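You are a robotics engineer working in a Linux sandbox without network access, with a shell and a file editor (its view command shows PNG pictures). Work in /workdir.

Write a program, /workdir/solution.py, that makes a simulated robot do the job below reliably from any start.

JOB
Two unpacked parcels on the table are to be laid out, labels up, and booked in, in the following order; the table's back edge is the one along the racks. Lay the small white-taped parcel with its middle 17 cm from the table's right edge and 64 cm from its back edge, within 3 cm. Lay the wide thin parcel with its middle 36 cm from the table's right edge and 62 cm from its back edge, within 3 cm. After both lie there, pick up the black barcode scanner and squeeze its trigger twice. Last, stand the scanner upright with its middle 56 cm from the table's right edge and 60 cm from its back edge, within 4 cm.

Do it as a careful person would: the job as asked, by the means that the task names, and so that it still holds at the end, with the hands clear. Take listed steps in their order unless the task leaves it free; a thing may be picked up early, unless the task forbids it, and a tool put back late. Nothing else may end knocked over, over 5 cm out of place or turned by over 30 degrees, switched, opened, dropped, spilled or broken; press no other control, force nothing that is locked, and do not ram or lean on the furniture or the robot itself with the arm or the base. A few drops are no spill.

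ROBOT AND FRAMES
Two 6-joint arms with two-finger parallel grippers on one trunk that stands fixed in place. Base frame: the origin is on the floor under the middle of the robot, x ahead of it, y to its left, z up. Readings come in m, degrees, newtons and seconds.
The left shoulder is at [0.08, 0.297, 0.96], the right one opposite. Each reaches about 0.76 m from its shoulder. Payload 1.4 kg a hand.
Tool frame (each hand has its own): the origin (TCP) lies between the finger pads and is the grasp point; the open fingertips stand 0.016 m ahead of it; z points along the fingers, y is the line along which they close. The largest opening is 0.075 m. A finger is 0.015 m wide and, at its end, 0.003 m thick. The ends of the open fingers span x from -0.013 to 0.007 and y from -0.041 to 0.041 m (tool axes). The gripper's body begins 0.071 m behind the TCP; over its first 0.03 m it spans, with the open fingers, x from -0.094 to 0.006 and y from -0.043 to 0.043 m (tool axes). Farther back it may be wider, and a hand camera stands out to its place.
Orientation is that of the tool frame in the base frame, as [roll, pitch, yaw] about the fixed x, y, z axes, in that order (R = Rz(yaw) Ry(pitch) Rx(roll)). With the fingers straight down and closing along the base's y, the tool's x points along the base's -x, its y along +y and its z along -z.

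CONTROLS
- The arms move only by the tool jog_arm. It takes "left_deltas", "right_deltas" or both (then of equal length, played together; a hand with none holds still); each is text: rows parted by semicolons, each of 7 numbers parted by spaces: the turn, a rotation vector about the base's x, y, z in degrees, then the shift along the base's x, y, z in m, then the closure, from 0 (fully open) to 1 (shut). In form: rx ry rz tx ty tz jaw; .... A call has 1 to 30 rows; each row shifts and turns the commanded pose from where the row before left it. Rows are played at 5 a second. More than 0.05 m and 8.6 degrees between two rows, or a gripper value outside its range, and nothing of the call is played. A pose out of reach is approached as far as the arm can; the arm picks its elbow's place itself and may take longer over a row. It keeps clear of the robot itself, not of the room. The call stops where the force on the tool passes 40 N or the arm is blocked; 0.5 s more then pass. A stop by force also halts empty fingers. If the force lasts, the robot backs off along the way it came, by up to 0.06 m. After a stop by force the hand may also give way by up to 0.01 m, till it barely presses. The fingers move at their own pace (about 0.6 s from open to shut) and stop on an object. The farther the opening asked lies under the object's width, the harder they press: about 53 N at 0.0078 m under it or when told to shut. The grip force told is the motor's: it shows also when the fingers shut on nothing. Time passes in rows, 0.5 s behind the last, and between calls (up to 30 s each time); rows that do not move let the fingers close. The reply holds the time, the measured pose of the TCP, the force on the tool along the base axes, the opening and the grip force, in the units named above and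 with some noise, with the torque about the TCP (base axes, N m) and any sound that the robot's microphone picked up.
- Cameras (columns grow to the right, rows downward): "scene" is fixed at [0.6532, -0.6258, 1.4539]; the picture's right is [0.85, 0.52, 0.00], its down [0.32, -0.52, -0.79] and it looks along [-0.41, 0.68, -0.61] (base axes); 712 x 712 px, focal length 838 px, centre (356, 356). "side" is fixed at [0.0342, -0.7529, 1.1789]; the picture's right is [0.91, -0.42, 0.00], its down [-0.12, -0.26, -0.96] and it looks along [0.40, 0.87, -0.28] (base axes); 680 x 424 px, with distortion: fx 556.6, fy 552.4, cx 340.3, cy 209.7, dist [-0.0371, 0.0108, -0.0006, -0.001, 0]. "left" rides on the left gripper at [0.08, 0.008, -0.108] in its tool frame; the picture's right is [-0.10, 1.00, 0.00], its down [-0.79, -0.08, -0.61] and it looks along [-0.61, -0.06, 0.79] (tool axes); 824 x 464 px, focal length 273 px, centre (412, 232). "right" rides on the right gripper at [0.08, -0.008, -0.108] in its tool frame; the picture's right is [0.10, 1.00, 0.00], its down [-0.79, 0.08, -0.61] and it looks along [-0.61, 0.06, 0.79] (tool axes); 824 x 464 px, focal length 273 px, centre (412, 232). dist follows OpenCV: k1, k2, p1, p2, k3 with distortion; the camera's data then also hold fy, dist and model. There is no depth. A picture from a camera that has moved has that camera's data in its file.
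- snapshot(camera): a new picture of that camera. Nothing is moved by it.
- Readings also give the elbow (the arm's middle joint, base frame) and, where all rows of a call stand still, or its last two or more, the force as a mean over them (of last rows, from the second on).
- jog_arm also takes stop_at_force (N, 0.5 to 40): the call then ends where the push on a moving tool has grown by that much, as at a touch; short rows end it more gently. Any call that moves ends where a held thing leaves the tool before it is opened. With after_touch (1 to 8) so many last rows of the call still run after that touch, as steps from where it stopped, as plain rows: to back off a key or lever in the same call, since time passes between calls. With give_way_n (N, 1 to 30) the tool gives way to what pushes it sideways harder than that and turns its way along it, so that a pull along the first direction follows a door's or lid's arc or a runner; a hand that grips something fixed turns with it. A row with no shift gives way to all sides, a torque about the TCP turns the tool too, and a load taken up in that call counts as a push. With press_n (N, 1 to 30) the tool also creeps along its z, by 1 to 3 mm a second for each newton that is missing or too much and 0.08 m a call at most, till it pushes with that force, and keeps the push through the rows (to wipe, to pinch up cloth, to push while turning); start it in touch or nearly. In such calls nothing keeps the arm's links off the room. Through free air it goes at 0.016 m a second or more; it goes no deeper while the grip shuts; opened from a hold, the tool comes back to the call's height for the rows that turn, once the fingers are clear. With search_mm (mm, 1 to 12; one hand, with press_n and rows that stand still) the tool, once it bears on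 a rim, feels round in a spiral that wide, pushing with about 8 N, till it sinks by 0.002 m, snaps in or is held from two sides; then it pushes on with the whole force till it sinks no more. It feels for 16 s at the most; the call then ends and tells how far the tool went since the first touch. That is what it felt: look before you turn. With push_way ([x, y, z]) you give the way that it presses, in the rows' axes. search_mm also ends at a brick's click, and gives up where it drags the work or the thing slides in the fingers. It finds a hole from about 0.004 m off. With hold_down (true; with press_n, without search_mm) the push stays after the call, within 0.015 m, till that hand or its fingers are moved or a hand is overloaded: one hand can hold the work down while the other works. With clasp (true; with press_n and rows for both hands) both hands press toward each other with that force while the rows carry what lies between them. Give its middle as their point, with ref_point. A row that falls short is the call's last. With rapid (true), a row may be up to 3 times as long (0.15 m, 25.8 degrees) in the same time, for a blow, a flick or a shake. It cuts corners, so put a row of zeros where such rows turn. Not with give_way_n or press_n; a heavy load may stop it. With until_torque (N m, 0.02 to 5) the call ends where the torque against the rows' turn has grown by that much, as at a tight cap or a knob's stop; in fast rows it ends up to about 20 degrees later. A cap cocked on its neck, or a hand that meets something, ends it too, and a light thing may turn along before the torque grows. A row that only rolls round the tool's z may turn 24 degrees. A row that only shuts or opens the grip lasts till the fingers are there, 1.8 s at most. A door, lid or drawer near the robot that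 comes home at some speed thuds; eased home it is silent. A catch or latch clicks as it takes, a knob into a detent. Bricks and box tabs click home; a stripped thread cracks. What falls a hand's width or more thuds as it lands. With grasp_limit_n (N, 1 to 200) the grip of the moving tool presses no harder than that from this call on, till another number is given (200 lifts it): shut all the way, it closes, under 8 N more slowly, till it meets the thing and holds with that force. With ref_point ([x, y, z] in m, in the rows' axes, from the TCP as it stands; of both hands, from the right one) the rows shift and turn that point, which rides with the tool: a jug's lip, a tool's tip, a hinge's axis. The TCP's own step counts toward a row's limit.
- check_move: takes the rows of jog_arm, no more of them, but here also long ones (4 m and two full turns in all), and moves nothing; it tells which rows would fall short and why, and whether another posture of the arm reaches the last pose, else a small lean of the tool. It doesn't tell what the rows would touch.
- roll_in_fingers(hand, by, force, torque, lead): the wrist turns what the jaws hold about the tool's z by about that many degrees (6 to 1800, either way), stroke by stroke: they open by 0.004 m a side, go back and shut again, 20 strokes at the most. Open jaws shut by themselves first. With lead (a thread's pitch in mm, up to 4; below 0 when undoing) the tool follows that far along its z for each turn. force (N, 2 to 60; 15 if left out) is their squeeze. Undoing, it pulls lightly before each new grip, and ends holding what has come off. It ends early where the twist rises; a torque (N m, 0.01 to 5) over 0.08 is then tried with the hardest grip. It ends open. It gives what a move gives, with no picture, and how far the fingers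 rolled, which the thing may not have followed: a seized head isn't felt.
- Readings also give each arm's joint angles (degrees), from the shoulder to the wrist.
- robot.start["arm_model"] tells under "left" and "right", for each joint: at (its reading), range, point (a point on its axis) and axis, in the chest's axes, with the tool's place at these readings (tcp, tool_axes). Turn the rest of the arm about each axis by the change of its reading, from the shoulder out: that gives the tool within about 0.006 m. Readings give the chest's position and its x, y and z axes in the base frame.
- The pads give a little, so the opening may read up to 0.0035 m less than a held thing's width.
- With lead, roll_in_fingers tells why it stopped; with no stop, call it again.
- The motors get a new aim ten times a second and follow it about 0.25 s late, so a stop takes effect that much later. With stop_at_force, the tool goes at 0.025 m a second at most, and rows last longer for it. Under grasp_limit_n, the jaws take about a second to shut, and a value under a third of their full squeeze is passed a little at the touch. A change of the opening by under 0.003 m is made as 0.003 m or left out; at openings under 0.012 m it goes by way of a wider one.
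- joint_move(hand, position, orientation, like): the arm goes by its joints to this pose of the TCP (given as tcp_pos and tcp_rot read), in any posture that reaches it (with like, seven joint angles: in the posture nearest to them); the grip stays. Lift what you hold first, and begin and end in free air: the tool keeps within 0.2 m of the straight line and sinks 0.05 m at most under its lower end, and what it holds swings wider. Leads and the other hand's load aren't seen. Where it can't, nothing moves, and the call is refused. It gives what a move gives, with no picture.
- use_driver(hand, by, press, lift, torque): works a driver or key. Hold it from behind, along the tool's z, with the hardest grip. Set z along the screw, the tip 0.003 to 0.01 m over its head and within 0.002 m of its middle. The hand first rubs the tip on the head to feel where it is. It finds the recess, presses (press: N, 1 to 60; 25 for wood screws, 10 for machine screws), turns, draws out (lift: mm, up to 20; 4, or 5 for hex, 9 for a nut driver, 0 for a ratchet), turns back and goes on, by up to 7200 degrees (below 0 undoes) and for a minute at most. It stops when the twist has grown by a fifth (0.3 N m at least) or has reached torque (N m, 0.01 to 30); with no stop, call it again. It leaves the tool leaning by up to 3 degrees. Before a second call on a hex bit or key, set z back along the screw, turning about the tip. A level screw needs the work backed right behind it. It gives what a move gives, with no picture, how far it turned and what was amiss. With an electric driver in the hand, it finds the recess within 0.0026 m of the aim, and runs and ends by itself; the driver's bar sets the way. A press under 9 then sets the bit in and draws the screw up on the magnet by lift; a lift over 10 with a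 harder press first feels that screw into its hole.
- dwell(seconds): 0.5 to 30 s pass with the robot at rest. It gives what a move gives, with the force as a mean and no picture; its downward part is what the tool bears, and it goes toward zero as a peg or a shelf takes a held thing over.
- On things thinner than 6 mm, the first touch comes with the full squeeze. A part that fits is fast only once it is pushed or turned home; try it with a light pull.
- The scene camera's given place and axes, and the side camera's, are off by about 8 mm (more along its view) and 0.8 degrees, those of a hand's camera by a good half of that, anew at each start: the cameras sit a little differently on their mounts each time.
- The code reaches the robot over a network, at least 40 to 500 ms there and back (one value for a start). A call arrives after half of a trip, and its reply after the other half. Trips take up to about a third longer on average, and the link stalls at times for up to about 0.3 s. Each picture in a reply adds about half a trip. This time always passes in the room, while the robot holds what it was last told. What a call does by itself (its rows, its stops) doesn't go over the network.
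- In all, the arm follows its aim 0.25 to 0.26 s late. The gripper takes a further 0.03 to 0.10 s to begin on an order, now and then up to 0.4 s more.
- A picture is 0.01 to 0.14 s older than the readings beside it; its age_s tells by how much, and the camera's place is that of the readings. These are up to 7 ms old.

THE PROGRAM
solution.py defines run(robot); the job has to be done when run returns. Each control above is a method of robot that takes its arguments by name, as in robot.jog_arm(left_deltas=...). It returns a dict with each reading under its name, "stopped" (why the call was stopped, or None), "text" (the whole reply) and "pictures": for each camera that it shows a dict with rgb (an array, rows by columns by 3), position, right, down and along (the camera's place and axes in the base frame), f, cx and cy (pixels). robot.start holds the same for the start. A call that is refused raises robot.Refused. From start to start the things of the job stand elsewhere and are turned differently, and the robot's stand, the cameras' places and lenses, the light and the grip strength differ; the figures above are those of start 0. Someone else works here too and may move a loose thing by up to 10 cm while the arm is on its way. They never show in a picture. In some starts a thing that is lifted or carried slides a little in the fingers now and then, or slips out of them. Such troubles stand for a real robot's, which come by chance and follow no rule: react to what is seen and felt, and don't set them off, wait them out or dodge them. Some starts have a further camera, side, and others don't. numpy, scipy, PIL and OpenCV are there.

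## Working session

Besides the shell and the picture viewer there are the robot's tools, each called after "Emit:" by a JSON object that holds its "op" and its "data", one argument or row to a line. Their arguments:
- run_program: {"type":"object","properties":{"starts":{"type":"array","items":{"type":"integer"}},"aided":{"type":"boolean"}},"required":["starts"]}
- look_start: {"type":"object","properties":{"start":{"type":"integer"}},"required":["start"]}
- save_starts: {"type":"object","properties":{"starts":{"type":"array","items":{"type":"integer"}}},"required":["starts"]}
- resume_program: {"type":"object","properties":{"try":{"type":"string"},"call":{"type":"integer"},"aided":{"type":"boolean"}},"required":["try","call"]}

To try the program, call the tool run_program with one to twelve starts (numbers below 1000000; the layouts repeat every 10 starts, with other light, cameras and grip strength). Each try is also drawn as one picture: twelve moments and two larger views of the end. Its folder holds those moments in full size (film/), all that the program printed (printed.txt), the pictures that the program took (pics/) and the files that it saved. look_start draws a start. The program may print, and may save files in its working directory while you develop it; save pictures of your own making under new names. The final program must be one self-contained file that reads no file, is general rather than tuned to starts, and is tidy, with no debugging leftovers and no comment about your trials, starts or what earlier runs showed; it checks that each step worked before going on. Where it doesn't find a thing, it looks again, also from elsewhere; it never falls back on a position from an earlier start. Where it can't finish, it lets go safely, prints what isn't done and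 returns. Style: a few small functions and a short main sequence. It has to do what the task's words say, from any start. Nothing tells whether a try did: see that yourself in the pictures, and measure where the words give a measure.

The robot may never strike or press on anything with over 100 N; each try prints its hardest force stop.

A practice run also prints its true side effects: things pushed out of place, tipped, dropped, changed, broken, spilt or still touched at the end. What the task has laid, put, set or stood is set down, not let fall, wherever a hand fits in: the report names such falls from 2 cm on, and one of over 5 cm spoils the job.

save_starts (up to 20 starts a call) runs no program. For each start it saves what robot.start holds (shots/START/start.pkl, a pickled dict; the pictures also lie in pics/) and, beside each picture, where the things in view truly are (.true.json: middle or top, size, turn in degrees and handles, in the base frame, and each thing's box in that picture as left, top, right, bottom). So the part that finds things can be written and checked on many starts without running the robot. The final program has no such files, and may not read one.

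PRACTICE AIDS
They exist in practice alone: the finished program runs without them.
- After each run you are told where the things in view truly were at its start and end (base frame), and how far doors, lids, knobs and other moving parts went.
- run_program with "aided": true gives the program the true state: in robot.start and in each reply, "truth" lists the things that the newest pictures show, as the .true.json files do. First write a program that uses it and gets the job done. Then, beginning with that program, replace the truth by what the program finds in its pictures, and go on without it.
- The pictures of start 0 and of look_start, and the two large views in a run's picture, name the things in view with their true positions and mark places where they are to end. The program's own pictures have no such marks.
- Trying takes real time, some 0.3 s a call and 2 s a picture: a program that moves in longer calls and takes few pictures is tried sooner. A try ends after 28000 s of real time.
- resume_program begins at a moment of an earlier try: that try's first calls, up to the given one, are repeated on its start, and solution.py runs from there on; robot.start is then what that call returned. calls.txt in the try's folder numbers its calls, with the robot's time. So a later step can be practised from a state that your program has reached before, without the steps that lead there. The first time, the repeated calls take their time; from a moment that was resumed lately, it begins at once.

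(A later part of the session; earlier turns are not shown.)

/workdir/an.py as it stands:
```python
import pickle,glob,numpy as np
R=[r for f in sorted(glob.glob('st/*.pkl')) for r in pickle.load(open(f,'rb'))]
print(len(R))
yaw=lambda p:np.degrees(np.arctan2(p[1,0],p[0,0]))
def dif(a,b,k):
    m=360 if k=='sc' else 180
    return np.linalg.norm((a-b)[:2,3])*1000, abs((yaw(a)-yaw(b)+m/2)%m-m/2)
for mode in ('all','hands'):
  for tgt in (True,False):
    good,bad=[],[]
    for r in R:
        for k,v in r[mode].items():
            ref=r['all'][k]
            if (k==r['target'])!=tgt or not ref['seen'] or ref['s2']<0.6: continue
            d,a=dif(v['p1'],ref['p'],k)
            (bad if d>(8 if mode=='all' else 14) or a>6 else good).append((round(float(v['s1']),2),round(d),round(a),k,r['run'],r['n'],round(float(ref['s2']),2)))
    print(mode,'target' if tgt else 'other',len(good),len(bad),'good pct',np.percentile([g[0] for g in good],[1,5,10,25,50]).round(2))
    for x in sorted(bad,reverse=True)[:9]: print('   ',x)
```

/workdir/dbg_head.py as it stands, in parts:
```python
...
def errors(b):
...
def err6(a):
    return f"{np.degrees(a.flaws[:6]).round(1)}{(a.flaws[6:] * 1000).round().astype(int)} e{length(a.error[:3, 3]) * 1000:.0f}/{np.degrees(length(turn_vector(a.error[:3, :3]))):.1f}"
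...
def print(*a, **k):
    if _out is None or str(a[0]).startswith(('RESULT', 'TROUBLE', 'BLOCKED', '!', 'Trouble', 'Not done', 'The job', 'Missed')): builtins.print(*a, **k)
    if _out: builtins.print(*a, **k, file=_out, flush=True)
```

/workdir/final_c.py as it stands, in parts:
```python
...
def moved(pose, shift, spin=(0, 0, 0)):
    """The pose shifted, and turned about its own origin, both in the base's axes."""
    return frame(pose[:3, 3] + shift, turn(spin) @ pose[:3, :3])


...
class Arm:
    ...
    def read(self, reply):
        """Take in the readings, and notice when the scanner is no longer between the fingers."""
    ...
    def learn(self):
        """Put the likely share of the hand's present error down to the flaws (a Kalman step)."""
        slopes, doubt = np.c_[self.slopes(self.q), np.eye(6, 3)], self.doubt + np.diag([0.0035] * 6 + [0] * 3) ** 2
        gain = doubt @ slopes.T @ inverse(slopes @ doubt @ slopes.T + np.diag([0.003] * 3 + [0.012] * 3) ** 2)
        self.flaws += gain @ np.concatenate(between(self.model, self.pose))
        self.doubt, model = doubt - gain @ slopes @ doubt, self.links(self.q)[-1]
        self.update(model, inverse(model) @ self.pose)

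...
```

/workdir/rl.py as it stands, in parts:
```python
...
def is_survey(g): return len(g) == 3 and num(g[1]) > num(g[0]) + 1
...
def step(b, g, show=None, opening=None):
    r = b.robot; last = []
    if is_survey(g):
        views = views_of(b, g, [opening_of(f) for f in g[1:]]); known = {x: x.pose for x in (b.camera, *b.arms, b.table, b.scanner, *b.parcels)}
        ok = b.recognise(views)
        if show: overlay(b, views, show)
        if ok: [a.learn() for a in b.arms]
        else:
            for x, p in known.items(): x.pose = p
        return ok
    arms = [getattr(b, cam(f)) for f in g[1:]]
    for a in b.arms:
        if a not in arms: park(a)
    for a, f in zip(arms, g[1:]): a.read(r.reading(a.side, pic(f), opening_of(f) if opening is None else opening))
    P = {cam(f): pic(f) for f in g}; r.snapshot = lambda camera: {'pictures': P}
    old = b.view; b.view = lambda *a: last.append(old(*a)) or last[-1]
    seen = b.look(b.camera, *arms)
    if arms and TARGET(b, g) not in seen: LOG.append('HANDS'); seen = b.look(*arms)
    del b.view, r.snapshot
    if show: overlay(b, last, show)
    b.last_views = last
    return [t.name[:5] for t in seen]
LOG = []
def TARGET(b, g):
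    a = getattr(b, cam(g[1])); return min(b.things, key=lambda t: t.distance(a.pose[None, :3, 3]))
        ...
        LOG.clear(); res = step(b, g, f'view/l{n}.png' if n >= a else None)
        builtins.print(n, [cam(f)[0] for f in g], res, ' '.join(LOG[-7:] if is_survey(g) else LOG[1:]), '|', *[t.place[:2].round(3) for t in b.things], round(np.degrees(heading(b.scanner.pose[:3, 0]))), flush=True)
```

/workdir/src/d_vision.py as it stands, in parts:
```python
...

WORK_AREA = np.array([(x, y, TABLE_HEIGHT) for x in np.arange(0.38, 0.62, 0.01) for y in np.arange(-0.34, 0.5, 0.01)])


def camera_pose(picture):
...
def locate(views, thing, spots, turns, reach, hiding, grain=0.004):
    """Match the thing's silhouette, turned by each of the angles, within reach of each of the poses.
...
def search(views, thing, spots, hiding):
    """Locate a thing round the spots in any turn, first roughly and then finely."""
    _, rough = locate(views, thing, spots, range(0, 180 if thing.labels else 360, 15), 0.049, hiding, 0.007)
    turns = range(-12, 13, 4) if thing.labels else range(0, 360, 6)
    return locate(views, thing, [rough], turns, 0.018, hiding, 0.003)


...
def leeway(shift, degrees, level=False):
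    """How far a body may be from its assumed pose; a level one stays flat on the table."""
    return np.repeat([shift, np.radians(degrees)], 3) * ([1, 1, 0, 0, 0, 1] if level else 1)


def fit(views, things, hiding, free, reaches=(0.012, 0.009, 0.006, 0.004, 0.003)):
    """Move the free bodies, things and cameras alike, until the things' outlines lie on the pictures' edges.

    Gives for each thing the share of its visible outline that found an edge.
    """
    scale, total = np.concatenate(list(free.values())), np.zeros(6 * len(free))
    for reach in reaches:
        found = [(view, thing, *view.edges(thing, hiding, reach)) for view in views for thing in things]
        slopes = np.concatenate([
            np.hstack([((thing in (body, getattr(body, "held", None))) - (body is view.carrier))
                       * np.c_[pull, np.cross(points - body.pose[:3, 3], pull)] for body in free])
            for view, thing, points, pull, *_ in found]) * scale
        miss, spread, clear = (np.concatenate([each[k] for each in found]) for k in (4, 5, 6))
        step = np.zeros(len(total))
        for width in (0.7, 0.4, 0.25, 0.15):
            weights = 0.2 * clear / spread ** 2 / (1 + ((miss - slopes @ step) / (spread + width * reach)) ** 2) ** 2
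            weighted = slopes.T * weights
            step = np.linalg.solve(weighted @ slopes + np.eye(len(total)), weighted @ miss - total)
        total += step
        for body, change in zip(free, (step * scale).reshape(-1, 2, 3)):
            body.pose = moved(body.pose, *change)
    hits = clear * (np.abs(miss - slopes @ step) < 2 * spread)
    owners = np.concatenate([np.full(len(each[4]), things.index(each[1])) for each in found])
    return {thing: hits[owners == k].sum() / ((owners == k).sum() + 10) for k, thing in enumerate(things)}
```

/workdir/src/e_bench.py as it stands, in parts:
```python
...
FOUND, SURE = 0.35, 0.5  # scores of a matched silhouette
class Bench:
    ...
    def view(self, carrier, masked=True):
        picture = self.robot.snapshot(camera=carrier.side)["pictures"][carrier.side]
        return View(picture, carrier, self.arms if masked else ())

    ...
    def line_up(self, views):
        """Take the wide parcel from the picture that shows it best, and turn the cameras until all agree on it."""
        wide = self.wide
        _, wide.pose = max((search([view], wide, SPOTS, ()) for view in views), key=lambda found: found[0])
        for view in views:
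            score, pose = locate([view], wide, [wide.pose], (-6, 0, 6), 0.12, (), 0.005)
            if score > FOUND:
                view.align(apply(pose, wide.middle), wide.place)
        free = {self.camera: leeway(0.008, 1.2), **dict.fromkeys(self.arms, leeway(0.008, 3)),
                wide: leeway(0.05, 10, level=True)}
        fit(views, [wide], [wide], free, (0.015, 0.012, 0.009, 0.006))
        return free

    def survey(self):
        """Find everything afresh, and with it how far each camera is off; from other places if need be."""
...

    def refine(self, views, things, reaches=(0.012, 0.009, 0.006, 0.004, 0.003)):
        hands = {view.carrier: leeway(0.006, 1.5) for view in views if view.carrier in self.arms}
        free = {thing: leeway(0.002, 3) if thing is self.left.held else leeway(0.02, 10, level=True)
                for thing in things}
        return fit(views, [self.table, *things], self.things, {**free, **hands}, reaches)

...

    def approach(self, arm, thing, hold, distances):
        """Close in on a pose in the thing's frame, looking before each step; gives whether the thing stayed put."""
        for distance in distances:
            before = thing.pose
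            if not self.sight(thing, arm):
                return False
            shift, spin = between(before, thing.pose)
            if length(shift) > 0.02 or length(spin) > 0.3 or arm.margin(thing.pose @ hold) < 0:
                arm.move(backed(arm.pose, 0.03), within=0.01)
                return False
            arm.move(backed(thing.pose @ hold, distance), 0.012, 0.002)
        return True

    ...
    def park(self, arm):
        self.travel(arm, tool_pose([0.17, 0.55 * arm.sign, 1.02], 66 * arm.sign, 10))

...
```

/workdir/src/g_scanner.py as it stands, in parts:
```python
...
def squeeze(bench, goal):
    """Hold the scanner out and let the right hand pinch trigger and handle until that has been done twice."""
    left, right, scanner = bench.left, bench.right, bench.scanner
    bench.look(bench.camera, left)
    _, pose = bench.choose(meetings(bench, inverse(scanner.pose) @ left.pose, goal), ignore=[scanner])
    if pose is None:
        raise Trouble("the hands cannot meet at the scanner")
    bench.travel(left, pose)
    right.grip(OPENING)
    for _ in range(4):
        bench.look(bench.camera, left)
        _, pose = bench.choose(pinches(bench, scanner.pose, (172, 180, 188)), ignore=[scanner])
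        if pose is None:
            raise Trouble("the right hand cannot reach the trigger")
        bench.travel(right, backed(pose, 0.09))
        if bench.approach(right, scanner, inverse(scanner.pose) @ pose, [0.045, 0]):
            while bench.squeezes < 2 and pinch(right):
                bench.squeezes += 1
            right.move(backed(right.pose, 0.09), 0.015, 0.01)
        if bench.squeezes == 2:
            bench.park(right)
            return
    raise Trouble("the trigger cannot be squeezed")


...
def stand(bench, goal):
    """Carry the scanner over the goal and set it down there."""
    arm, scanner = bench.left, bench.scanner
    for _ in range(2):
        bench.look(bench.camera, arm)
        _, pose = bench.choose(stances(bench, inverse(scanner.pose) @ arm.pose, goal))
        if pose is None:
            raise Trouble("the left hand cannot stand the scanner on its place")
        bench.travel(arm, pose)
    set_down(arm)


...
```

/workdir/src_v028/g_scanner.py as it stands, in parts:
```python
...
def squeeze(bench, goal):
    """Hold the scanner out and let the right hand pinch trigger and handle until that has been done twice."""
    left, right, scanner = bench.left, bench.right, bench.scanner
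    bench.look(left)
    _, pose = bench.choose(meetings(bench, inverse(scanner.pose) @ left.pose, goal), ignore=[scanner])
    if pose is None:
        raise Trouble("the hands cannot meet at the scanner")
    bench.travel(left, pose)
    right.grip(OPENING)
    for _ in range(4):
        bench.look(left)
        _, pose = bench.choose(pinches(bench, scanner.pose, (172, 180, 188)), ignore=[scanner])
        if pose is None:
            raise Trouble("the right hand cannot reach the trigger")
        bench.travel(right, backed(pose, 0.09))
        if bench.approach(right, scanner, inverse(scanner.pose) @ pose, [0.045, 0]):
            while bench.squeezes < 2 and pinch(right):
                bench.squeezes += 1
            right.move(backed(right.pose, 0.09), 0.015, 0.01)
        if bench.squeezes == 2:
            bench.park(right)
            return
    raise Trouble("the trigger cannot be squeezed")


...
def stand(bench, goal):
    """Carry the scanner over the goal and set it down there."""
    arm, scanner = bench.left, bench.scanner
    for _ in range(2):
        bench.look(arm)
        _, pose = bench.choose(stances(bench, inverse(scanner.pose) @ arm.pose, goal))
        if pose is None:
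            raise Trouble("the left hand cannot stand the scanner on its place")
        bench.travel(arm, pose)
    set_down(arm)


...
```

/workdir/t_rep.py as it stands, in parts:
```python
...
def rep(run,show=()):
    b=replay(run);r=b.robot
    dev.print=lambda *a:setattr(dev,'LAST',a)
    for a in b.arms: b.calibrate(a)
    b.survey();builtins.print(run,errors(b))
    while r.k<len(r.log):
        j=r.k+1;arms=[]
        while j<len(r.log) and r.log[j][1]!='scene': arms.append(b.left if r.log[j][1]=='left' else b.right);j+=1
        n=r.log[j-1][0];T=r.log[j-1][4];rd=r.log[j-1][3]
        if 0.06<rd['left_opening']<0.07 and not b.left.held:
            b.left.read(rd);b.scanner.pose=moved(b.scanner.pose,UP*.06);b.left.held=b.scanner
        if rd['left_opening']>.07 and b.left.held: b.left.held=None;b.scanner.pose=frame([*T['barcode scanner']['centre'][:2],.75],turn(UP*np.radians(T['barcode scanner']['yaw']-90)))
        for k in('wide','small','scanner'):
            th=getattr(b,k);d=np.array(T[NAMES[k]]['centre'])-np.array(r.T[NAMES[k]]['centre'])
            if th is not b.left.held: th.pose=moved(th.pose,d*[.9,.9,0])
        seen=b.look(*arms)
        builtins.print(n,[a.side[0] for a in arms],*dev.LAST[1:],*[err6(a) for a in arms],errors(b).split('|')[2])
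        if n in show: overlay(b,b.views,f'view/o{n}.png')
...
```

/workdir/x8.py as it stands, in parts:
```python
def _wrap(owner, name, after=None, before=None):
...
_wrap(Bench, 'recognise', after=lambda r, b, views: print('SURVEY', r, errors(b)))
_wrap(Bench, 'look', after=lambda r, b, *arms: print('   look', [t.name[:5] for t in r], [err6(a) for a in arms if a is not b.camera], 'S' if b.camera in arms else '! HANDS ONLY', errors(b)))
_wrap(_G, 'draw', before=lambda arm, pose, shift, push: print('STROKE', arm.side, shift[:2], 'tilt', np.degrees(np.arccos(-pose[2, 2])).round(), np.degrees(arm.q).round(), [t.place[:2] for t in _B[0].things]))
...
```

```bash
cd /workdir && cat >> an.py <<'E'
print('-----')
for mode in ('all','hands'):
  for tgt in (True,False):
    n=miss=0; wrong=[]; S=[]; low=[]
    for r in R:
        for k,v in r[mode].items():
            ref=r['all'][k]
            if (k==r['target'])!=tgt: continue
            if mode=='all' and tgt and (v['s2']<0.66 or v['s2']<v['s1']-0.1): low.append((r['run'],r['n'],k,round(float(v['s1']),2),round(float(v['s2']),2),v['scores'],round(float(r['hands'][k]['s1']),2),round(float(r['hands'][k]['s2']),2)))
            if not ref['seen'] or ref['s2']<0.6: continue
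            n+=1
            if v['s1']>0.7: p=v['p1']
            elif v['s2']>0.5: p=v['p2']
            else: miss+=1; continue
            d,a=dif(p,ref['p'],k)
            if d>18 or a>8: wrong.append((round(d),round(a),k,r['run'],r['n'],round(float(v['s1']),2),round(float(v['s2']),2),v['scores']))
    print(mode,'target' if tgt else 'other',n,'missed',miss,'wrong',len(wrong))
    for x in sorted(wrong,reverse=True)[:12]: print('   ',x)
    if low: print('  low',len(low)); [print('     ',x) for x in low if '61245' not in x[0]][:1]
E
python3 an.py | sed -n '/-----/,$p' | cut -c1-200 | head -120
```

```text
-----
all target 992 missed 0 wrong 0
  low 89
      ('026_start103', 50, 'sm', 0.32, 0.0, ['sm0.06', 'sm*0.23', 'sm0.40'], 0.51, 0.0)
      ('026_start104', 66, 'sm', 0.09, 0.0, ['sm0.05', 'sm*0.31', 'sm0.42'], 0.1, 0.0)
      ('026_start107', 52, 'sm', 0.0, 0.0, ['sm0.00', 'sm*0.22', 'sm0.32'], 0.0, 0.0)
      ('026_start107', 56, 'sm', 0.0, 0.0, ['sm0.00', 'sm*0.16', 'sm0.30'], 0.0, 0.0)
      ('026_start107', 63, 'sm', 0.0, 0.0, ['sm0.00', 'sm*0.18', 'sm0.24'], 0.0, 0.0)
      ('026_start107', 76, 'sm', 0.0, 0.0, ['sm0.00', 'sm*0.02', 'sm0.18'], 0.0, 0.0)
      ('026_start107', 98, 'sm', 0.06, 0.43, ['sm0.49', 'sm*0.43', 'sm0.51'], 0.61, 0.43)
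      ('026_start107', 104, 'sm', 0.21, 0.35, ['sm0.38', 'sm*0.43', 'sm0.48'], 0.06, 0.36)
      ('026_start107', 108, 'sm', 0.55, 0.0, ['sm0.14', 'sm*0.12', 'sm0.19'], 0.06, 0.0)
      ('026_start107', 117, 'sm', 0.0, 0.0, ['sm0.00', 'sm*0.05', 'sm0.05'], 0.0, 0.0)
      ('026_start109', 62, 'sm', 0.0, 0.0, ['sm0.00', 'sm*0.18', 'sm0.31'], 0.0, 0.0)
      ('026_start109', 66, 'sm', 0.0, 0.0, ['sm0.00', 'sm*0.16', 'sm0.22'], 0.0, 0.0)
      ('026_start109', 69, 'sm', 0.0, 0.0, ['sm0.00', 'sm*0.20', 'sm0.23'], 0.0, 0.0)
      ('026_start109', 79, 'sm', 0.0, 0.0, ['sm0.00', 'sm*0.14', 'sm0.17'], 0.0, 0.0)
      ('026_start109', 97, 'sm', 0.42, 0.0, ['sm0.05', 'sm*0.07', 'sm0.09'], 0.39, 0.0)
      ('026_start109', 101, 'sm', 0.77, 0.0, ['sm0.11', 'sm*0.07', 'sm0.10'], 0.0, 0.0)
      ('026_start109', 104, 'sm', 0.75, 0.0, ['sm0.21', 'sm*0.16', 'sm0.22'], 0.8, 0.0)
      ('026_start109', 114, 'sm', 0.0, 0.0, ['sm0.03', 'sm*0.10', 'sm0.15'], 0.0, 0.0)
      ('027_start213', 47, 'sm', 0.41, 0.0, ['sm0.07', 'sm*0.25', 'sm0.38'], 0.51, 0.0)
      ('027_start213', 52, 'sm', 0.16, 0.0, ['sm0.11', 'sm*0.27', 'sm0.36'], 0.0, 0.0)
      ('027_start213', 56, 'sm', 0.08, 0.0, ['sm0.07', 'sm*0.29', 'sm0.36'], 0.0, 0.0)
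      ('027_start213', 67, 'sm', 0.0, 0.0, ['sm0.00', 'sm*0.12', 'sm0.15'], 0.0, 0.0)
      ('027_start213', 101, 'sm', 0.6, 0.0, ['sm0.15', 'sm*0.12', 'sm0.19'], 0.63, 0.0)
      ('027_start217', 84, 'wi', 0.23, 0.0, ['wi0.18', 'wi*0.36', 'wi0.41'], 0.24, 0.0)
      ('027_start217', 89, 'wi', 0.2, 0.0, ['wi0.19', 'wi*0.38', 'wi0.40'], 0.31, 0.0)
      ('027_start217', 92, 'wi', 0.22, 0.44, ['wi0.14', 'wi*0.36', 'wi0.47'], 0.21, 0.0)
      ('027_start223', 46, 'sm', 0.0, 0.0, ['sm0.00', 'sm*0.16', 'sm0.33'], 0.0, 0.0)
      ('027_start223', 51, 'sm', 0.0, 0.0, ['sm0.00', 'sm*0.16', 'sm0.17'], 0.0, 0.0)
      ('027_start223', 55, 'sm', 0.0, 0.0, ['sm0.00', 'sm*0.16', 'sm0.19'], 0.0, 0.0)
      ('027_start223', 66, 'sm', 0.0, 0.0, ['sm0.00', 'sm*0.14', 'sm0.15'], 0.0, 0.0)
      ('027_start223', 82, 'wi', 0.92, 0.81, ['wi0.70'], 0.89, 0.89)
      ('027_start223', 95, 'sm', 0.38, 0.0, ['sm0.13', 'sm*0.11', 'sm0.16'], 0.64, 0.0)
      ('027_start223', 100, 'sm', 0.79, 0.0, ['sm0.23', 'sm*0.16', 'sm0.23'], 0.0, 0.0)
      ('027_start223', 106, 'sm', 0.0, 0.0, ['sm0.00', 'sm*0.08', 'sm0.11'], 0.0, 0.0)
      ('027_start223', 115, 'sm', 0.0, 0.0, ['sm0.01', 'sm*0.13', 'sm0.18'], 0.0, 0.0)
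      ('028_start3325', 50, 'sm', 0.0, 0.0, ['sm0.00', 'sm*0.34', 'sm0.40'], 0.0, 0.88)
      ('028_start3325', 55, 'sm', 0.0, 0.0, ['sm0.00', 'sm*0.33', 'sm0.40'], 0.0, 0.0)
      ('028_start3329', 46, 'sm', 0.37, 0.0, ['sm0.07', 'sm*0.20', 'sm0.24'], 0.29, 0.83)
      ('028_start3333', 50, 'sm', 0.0, 0.0, ['sm0.00', 'sm*0.15', 'sm0.25'], 0.0, 0.0)
      ('028_start3333', 55, 'sm', 0.0, 0.0, ['sm0.00', 'sm*0.13', 'sm0.16'], 0.0, 0.0)
      ('028_start3333', 61, 'sm', 0.0, 0.0, ['sm0.00', 'sm*0.17', 'sm0.19'], 0.0, 0.0)
      ('028_start3333', 73, 'sm', 0.0, 0.0, ['sm0.00', 'sm*0.14', 'sm0.17'], 0.0, 0.0)
      ('028_start3333', 95, 'sm', 0.41, 0.0, ['sm0.15', 'sm*0.11', 'sm0.18'], 0.31, 0.0)
      ('029_start3325', 48, 'sm', 0.0, 0.0, ['sm0.00', 'sm*0.33', 'sm0.40'], 0.0, 0.0)
      ('029_start404', 87, 'wi', 0.28, 0.0, ['wi0.13', 'wi*0.30', 'wi0.42'], 0.27, 0.0)
      ('029_start407', 101, 'wi', 0.23, 0.44, ['wi0.19', 'wi*0.40', 'wi0.45'], 0.24, 0.0)
      ('030_start5010', 63, 'sm', 0.0, 0.0, ['sm0.00', 'sm*0.17', 'sm0.24'], 0.0, 0.0)
      ('030_start5010', 67, 'sm', 0.0, 0.0, ['sm0.00', 'sm*0.14', 'sm0.18'], 0.0, 0.0)
      ('030_start5010', 70, 'sm', 0.0, 0.0, ['sm0.00', 'sm*0.18', 'sm0.21'], 0.01, 0.0)
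      ('030_start5010', 79, 'sm', 0.0, 0.0, ['sm0.00', 'sm*0.14', 'sm0.15'], 0.0, 0.0)
      ('030_start5010', 103, 'sm', 0.53, 0.0, ['sm0.32', 'sm*0.34', 'sm0.34'], 0.33, 0.52)
      ('030_start5013', 49, 'sm', 0.19, 0.0, ['sm0.04', 'sm*0.14', 'sm0.25'], 0.52, 0.0)
      ('030_start5013', 54, 'sm', 0.0, 0.0, ['sm0.00', 'sm*0.14', 'sm0.16'], 0.0, 0.0)
      ('030_start5013', 61, 'sm', 0.0, 0.0, ['sm0.00', 'sm*0.17', 'sm0.19'], 0.0, 0.0)
      ('030_start5013', 73, 'sm', 0.0, 0.0, ['sm0.00', 'sm*0.15', 'sm0.17'], 0.0, 0.0)
      ('030_start5013', 94, 'sm', 0.41, 0.0, ['sm0.13', 'sm*0.12', 'sm0.15'], 0.38, 0.0)
      ('030_start5016', 99, 'sc', 0.31, 0.35, ['sc0.57'], 0.38, 0.39)
      ('030_start5018', 46, 'sm', 0.29, 0.0, ['sm0.13', 'sm*0.21', 'sm0.33'], 0.0, 0.0)
      ('035_start61233', 53, 'sm', 0.3, 0.0, ['sm0.08', 'sm*0.22', 'sm0.42'], 0.0, 0.0)
      ('035_start61233', 58, 'sm', 0.15, 0.0, ['sm0.07', 'sm*0.18', 'sm0.27'], 0.0, 0.0)
      ('035_start61233', 61, 'sm', 0.12, 0.0, ['sm0.09', 'sm*0.21', 'sm0.36'], 0.01, 0.0)
      ('035_start61233', 72, 'sm', 0.0, 0.0, ['sm0.00', 'sm*0.14', 'sm0.15'], 0.0, 0.0)
      ('035_start61233', 93, 'sm', 0.57, 0.0, ['sm0.11', 'sm*0.11', 'sm0.11'], 0.53, 0.0)
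      ('035_start61233', 98, 'sm', 0.42, 0.0, ['sm0.08', 'sm*0.13', 'sm0.15'], 0.0, 0.0)
      ('035_start61233', 102, 'sm', 0.42, 0.0, ['sm0.09', 'sm*0.12', 'sm0.12'], 0.77, 0.0)
      ('035_start61233', 115, 'sm', 0.0, 0.0, ['sm0.00', 'sm*0.13', 'sm0.12'], 0.0, 0.0)
      ('035_start61234', 85, 'wi', 0.24, 0.0, ['wi0.15', 'wi*0.27', 'wi0.31'], 0.27, 0.0)
      ('035_start61237', 49, 'sm', 0.0, 0.0, ['sm0.00', 'sm*0.14', 'sm0.25'], 0.0, 0.0)
      ('035_start61237', 53, 'sm', 0.0, 0.0, ['sm0.00', 'sm*0.13', 'sm0.13'], 0.0, 0.0)
      ('035_start61237', 56, 'sm', 0.0, 0.0, ['sm0.00', 'sm*0.16', 'sm0.19'], 0.0, 0.0)
      ('035_start61237', 68, 'sm', 0.0, 0.0, ['sm0.00', 'sm*0.01', 'sm0.01'], 0.01, 0.0)
      ('035_start61237', 93, 'sm', 0.42, 0.0, ['sm0.28', 'sm*0.20', 'sm0.30'], 0.49, 0.38)
      ('035_start61237', 100, 'sm', 0.0, 0.0, ['sm0.01', 'sm*0.01', 'sm0.00'], 0.0, 0.0)
      ('035_start61237', 104, 'sm', 0.0, 0.0, ['sm0.02', 'sm*0.09', 'sm0.09'], 0.0, 0.0)
      ('035_start61239', 126, 'sc', 0.3, 0.33, ['sc0.52'], 0.4, 0.43)
all other 1974 missed 0 wrong 0
hands target 992 missed 61 wrong 3
    (3, 15, 'sc', '030_start5015', 127, 0.66, 0.54, ['sc0.47', 'sc*0.45', 'sc0.46'])
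    (3, 11, 'sc', '029_start405', 127, 0.69, 0.57, ['sc0.48', 'sc*0.43', 'sc0.49'])
    (2, 12, 'sc', '026_start105', 152, 0.68, 0.55, ['sc0.47', 'sc*0.47', 'sc0.48'])
hands other 1974 missed 823 wrong 16
    (86, 59, 'sm', '035_start61238', 52, 0.66, 0.56, ['sm0.24', 'sm*0.33', 'sm0.45'])
    (83, 62, 'sm', '027_start218', 71, 0.66, 0.59, ['sm0.26', 'sm*0.34', 'sm0.46'])
    (75, 65, 'sm', '028_start3328', 72, 0.69, 0.61, ['sm0.33', 'sm*0.34', 'sm0.45'])
    (63, 81, 'sm', '029_start407', 130, 0.66, 0.67, ['sm0.22', 'sm*0.31', 'sm0.44'])
    (56, 7, 'sc', '035_start61237', 93, 0.68, 0.53, ['sc0.42', 'sc*0.40', 'sc0.43'])
    (32, 87, 'wi', '027_start221', 55, 0.65, 0.65, ['wi0.36', 'wi*0.36', 'wi0.44'])
    (31, 3, 'wi', '028_start3324', 76, 0.73, 0.73, ['wi0.45', 'wi*0.44', 'wi0.53'])
    (25, 3, 'sm', '029_start3325', 58, 0.16, 0.67, ['sm0.28', 'sm*0.53', 'sm0.71'])
    (23, 1, 'sm', '028_start3331', 104, 0.57, 0.51, ['sm0.49', 'sm*0.42', 'sm0.49'])
    (22, 4, 'sm', '030_start5016', 106, 0.35, 0.57, ['sm0.39', 'sm*0.65', 'sm0.71'])
    (21, 5, 'sc', '030_start5017', 85, 0.56, 0.7, ['sc0.47', 'sc*0.43', 'sc0.45'])
    (20, 9, 'sc', '026_start107', 85, 0.68, 0.66, ['sc0.44', 'sc*0.40', 'sc0.24'])
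```

```bash
cd /workdir && python3 - <<'E'
p='src/e_bench.py'; s=open(p).read()
old=s[s.index("    def refine("):s.index("    def approach(")]
new='''    def refine(self, views, things, reaches=FINE):
        hands = {view.carrier: leeway(0.006, 1.5) for view in views if view.carrier in self.arms}
        free = {thing: leeway(0.002, 3) if thing is self.left.held else leeway(0.02, 10, level=True)
                for thing in things}
        return fit(views, [self.table, *things], self.things, {**free, **hands}, reaches)

    def trace(self, views, thing, expected):
        """Match a thing near its pose, or else round where it was expected; gives whether it was found."""
        score, thing.pose = locate(views, thing, [thing.pose], range(-10, 11, 5), 0.028, self.things)
        if score < SURE:
            spots = [moved(expected, [x, y, 0]) for x in (-0.09, 0, 0.09) for y in (-0.09, 0, 0.09)]
            farther = search(views, thing, spots, self.things)
            if farther[0] > max(FOUND, score) + 0.08:
                score, thing.pose = farther
        if score <= FOUND:
            thing.pose = expected
        return score > FOUND

    def look(self, *arms):
        """Bring the poses of the things and of these hands up to date; gives the things that were seen."""
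        views = [self.view(carrier) for carrier in (self.camera, *arms)]
        expected = {thing: thing.pose for thing in self.things if thing is not self.left.held}
        first = self.refine(views, self.things, ROUGH)
        found = [thing for thing in self.things
                 if thing is self.left.held or first[thing] > 0.7 or self.trace(views, thing, expected[thing])]
        shares = self.refine(views, found)
        seen = [thing for thing in found if shares[thing] > max(0.5, first[thing] - 0.1)]
        for thing in expected.keys() - seen:
            thing.pose = expected[thing]
        for arm in arms:
            arm.learn()
        return seen

    def confirm(self, thing, arms):
        """Whether the hands' cameras show a thing at its place, as the scene camera's view may be blocked."""
        return self.refine([self.view(arm) for arm in arms], [thing], ROUGH + FINE)[thing] > 0.6

    def sight(self, thing, arm):
        """Whether the thing shows from where the hand is; if not, it is looked for with the arms out of the way."""
        arms = [each for each in self.arms if each is arm or each.held]
        if thing in self.look(*arms) or self.confirm(thing, arms):
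            return True
        self.park(arm)
        if thing not in self.look():
            self.survey()
        return False

'''
s=s.replace(old,new)
s=s.replace("fit(views, [wide], [wide], free, (0.015, 0.012, 0.009, 0.006))","fit(views, [wide], [wide], free, (0.015, 0.012, 0.009, 0.006))")
open(p,'w').write(s)
p='src/d_vision.py'; s=open(p).read()
s=s.replace("def fit(views, things, hiding, free, reaches=(0.012, 0.009, 0.006, 0.004, 0.003)):","def fit(views, things, hiding, free, reaches=FINE):")
s=s.replace("for y in np.arange(-0.34, 0.5, 0.01)])\n","for y in np.arange(-0.34, 0.5, 0.01)])\nROUGH, FINE = (0.02, 0.014, 0.009, 0.006), (0.012, 0.009, 0.006, 0.004, 0.003)  # how far edges are sought, in turn\n")
open(p,'w').write(s)
p='src/g_scanner.py'; s=open(p).read()
s=s.replace("bench.look(bench.camera, left)","bench.look(left)").replace("bench.look(bench.camera, arm)","bench.look(arm)"); open(p,'w').write(s)
s=open('rl.py').read()
s=s.replace("seen = b.look(b.camera, *arms)\n    if arms and TARGET(b, g) not in seen: LOG.append('HANDS'); seen = b.look(*arms)","seen = b.look(*arms)\n    if arms and TARGET(b, g) not in seen: LOG.append('HANDS'); LOG.append(str(b.confirm(TARGET(b, g), arms)))")
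s=s.replace("LOG[-7:] if is_survey(g) else LOG[1:]","LOG[-7:] if is_survey(g) else LOG")
open('rl.py','w').write(s)
s=open('x8.py').read()
s=s.replace("[err6(a) for a in arms if a is not b.camera], 'S' if b.camera in arms else '! HANDS ONLY'","[err6(a) for a in arms]")
s=s.replace("_W = []","_wrap(Bench, 'confirm', after=lambda r, b, t, arms: print('! CONFIRM', t.name[:5], r, errors(b)))\n_W = []"); open('x8.py','w').write(s)
E
diff src/g_scanner.py src_v028/g_scanner.py; python3 rl.py 035_start61245 1000 300 | cut -c1-240 | sed 's/\[ */[/g' | sed -n '1,7p;21,40p'
```

```text
16 ['s', 'l', 'r'] True fit wi0.95 sm*0.45 sm0.55 fit wi0.96 sm0.84 sc*0.39 sc0.46 fit ta0.83 wi0.89 sm0.78 sc0.64 | [0.55  0.114] [0.451 -0.143] [0.51  0.324] 99
33 ['s', 'r'] ['wide ', 'small', 'scann'] fit ta0.86 wi0.85 sm0.77 sc0.63 sc0.43 sc*0.38 sc0.45 fit ta0.86 wi0.85 sm0.77 sc0.63 | [0.55  0.114] [0.449 -0.143] [0.51  0.324] 99
38 ['s', 'r'] ['wide ', 'scann'] fit ta0.74 wi0.84 sm0.19 sc0.61 sm0.21 sm*0.37 sm0.45 sc0.42 sc*0.36 sc0.44 fit ta0.77 wi0.84 sm0.18 sc0.61 HANDS fit ta0.73 sm0.31 False | [0.55  0.114] [0.446 -0.149] [0.51  0.323] 99
44 ['s'] ['wide '] fit ta0.74 wi0.87 sm0.31 sc0.39 sm0.16 sm*0.40 sm0.46 sc0.24 sc*0.22 sc0.25 fit ta0.78 wi0.85 sm0.19 | [0.549 0.114] [0.446 -0.149] [0.51  0.323] 99
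50 ['s', 'l', 'r'] True fit wi0.96 sm*0.40 sm0.56 fit wi0.96 sm0.84 sc*0.41 sc0.48 fit ta0.83 wi0.90 sm0.82 sc0.65 | [0.549 0.113] [0.442 -0.221] [0.509 0.323] 99
64 ['s', 'r'] ['wide ', 'small', 'scann'] fit ta0.79 wi0.85 sm0.83 sc0.60 sc0.40 sc*0.36 sc0.41 fit ta0.80 wi0.85 sm0.82 sc0.60 | [0.549 0.114] [0.442 -0.221] [0.509 0.322] 99
67 ['s', 'r'] ['wide ', 'small'] fit ta0.66 wi0.86 sm0.81 sc0.50 sc0.32 sc*0.27 sc0.33 fit ta0.65 wi0.86 sm0.81 | [0.549 0.113] [0.442 -0.221] [0.509 0.322] 99
175 ['s', 'r'] ['wide ', 'small', 'scann'] fit ta0.85 wi0.94 sm0.85 sc0.64 sc0.43 sc*0.38 sc0.45 fit ta0.85 wi0.94 sm0.82 sc0.63 | [0.557 -0.086] [0.54  -0.294] [0.511 0.321] 99
181 ['s', 'r'] ['wide ', 'small', 'scann'] fit ta0.77 wi0.93 sm0.82 sc0.61 sc0.42 sc*0.36 sc0.44 fit ta0.77 wi0.92 sm0.79 sc0.61 | [0.557 -0.086] [0.54  -0.294] [0.511 0.321] 98
194 ['s', 'r'] ['wide ', 'small', 'scann'] fit ta0.83 wi0.84 sm0.88 sc0.63 sc0.43 sc*0.38 sc0.44 fit ta0.84 wi0.83 sm0.87 sc0.64 | [0.556 -0.11 ] [0.541 -0.294] [0.51  0.321] 99
203 ['s', 'l'] ['wide ', 'small', 'scann'] fit ta0.62 wi0.77 sm0.84 sc0.61 sc0.42 sc*0.37 sc0.44 fit ta0.63 wi0.77 sm0.84 sc0.61 | [0.556 -0.11 ] [0.539 -0.294] [0.508 0.323] 100
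207 ['s', 'l'] ['wide ', 'small', 'scann'] fit ta0.72 wi0.77 sm0.83 sc0.56 sc0.39 sc*0.34 sc0.40 fit ta0.72 wi0.77 sm0.83 sc0.57 | [0.556 -0.11 ] [0.539 -0.294] [0.507 0.325] 100
211 ['s', 'l'] ['wide ', 'small'] fit ta0.72 wi0.78 sm0.84 sc0.56 sc0.31 sc*0.30 sc0.33 fit ta0.72 wi0.77 sm0.83 HANDS fit ta0.53 sc0.84 True | [0.556 -0.11 ] [0.539 -0.294] [0.508 0.323] 99
217 ['s'] ['wide ', 'small'] fit ta0.78 wi0.77 sm0.83 sc0.39 sc0.24 sc*0.22 sc0.24 fit ta0.79 wi0.77 sm0.83 | [0.556 -0.11 ] [0.539 -0.294] [0.508 0.323] 99
222 ['s', 'l', 'r'] True fit wi0.97 sm*0.36 sm0.56 fit wi0.96 sm0.86 sc*0.45 sc0.54 fit ta0.84 wi0.90 sm0.85 sc0.70 | [0.558 -0.108] [0.54  -0.293] [0.51  0.324] 99
234 ['s', 'l'] ['wide ', 'small', 'scann'] fit ta0.63 wi0.77 sm0.85 sc0.62 sc0.44 sc*0.38 sc0.45 fit ta0.64 wi0.77 sm0.84 sc0.62 | [0.557 -0.108] [0.54  -0.293] [0.509 0.325] 100
237 ['s', 'l'] ['wide ', 'small', 'scann'] fit ta0.73 wi0.77 sm0.85 sc0.56 sc0.39 sc*0.34 sc0.40 fit ta0.74 wi0.78 sm0.84 sc0.56 | [0.557 -0.108] [0.54  -0.293] [0.507 0.326] 100
240 ['s', 'l'] ['wide ', 'small'] fit ta0.73 wi0.77 sm0.84 sc0.56 sc0.30 sc*0.31 sc0.34 fit ta0.72 wi0.77 sm0.84 HANDS fit ta0.57 sc0.82 True | [0.557 -0.108] [0.54  -0.293] [0.512 0.324] 99
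246 ['s'] ['wide ', 'small'] fit ta0.78 wi0.77 sm0.85 sc0.39 sc0.24 sc*0.22 sc0.24 fit ta0.79 wi0.77 sm0.84 | [0.557 -0.108] [0.54  -0.293] [0.512 0.324] 99
251 ['s', 'l', 'r'] True fit wi0.96 sm*0.37 sm0.57 fit wi0.96 sm0.86 sc*0.45 sc0.54 fit ta0.84 wi0.89 sm0.85 sc0.70 | [0.558 -0.105] [0.54  -0.289] [0.511 0.328] 99
263 ['s', 'l'] ['wide ', 'small', 'scann'] fit ta0.63 wi0.77 sm0.84 sc0.62 sc0.43 sc*0.38 sc0.45 fit ta0.64 wi0.77 sm0.83 sc0.62 | [0.557 -0.105] [0.539 -0.289] [0.51  0.328] 99
267 ['s', 'l'] ['wide ', 'small', 'scann'] fit ta0.75 wi0.77 sm0.84 sc0.56 sc0.39 sc*0.35 sc0.40 fit ta0.75 wi0.78 sm0.83 sc0.56 | [0.557 -0.105] [0.539 -0.289] [0.509 0.329] 99
271 ['s', 'l'] ['wide ', 'small'] fit ta0.73 wi0.77 sm0.85 sc0.56 sc0.31 sc*0.31 sc0.34 fit ta0.72 wi0.77 sm0.84 HANDS fit ta0.63 sc0.83 True | [0.557 -0.105] [0.539 -0.289] [0.515 0.328] 98
277 ['s'] ['wide ', 'small'] fit ta0.78 wi0.77 sm0.85 sc0.39 sc0.24 sc*0.22 sc0.25 fit ta0.79 wi0.77 sm0.84 | [0.557 -0.105] [0.539 -0.289] [0.515 0.328] 98
282 ['s', 'l', 'r'] True fit wi0.97 sm*0.39 sm0.57 fit wi0.96 sm0.87 sc*0.45 sc0.53 fit ta0.84 wi0.90 sm0.86 sc0.70 | [0.558 -0.101] [0.539 -0.285] [0.514 0.332] 98
294 ['s', 'l'] ['wide ', 'small', 'scann'] fit ta0.62 wi0.77 sm0.85 sc0.62 sc0.43 sc*0.38 sc0.45 fit ta0.63 wi0.77 sm0.85 sc0.62 | [0.558 -0.101] [0.539 -0.285] [0.513 0.333] 99
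298 ['s', 'l'] ['wide ', 'small', 'scann'] fit ta0.74 wi0.77 sm0.85 sc0.57 sc0.39 sc*0.34 sc0.40 fit ta0.74 wi0.77 sm0.84 sc0.57 | [0.558 -0.101] [0.539 -0.285] [0.512 0.333] 99
```

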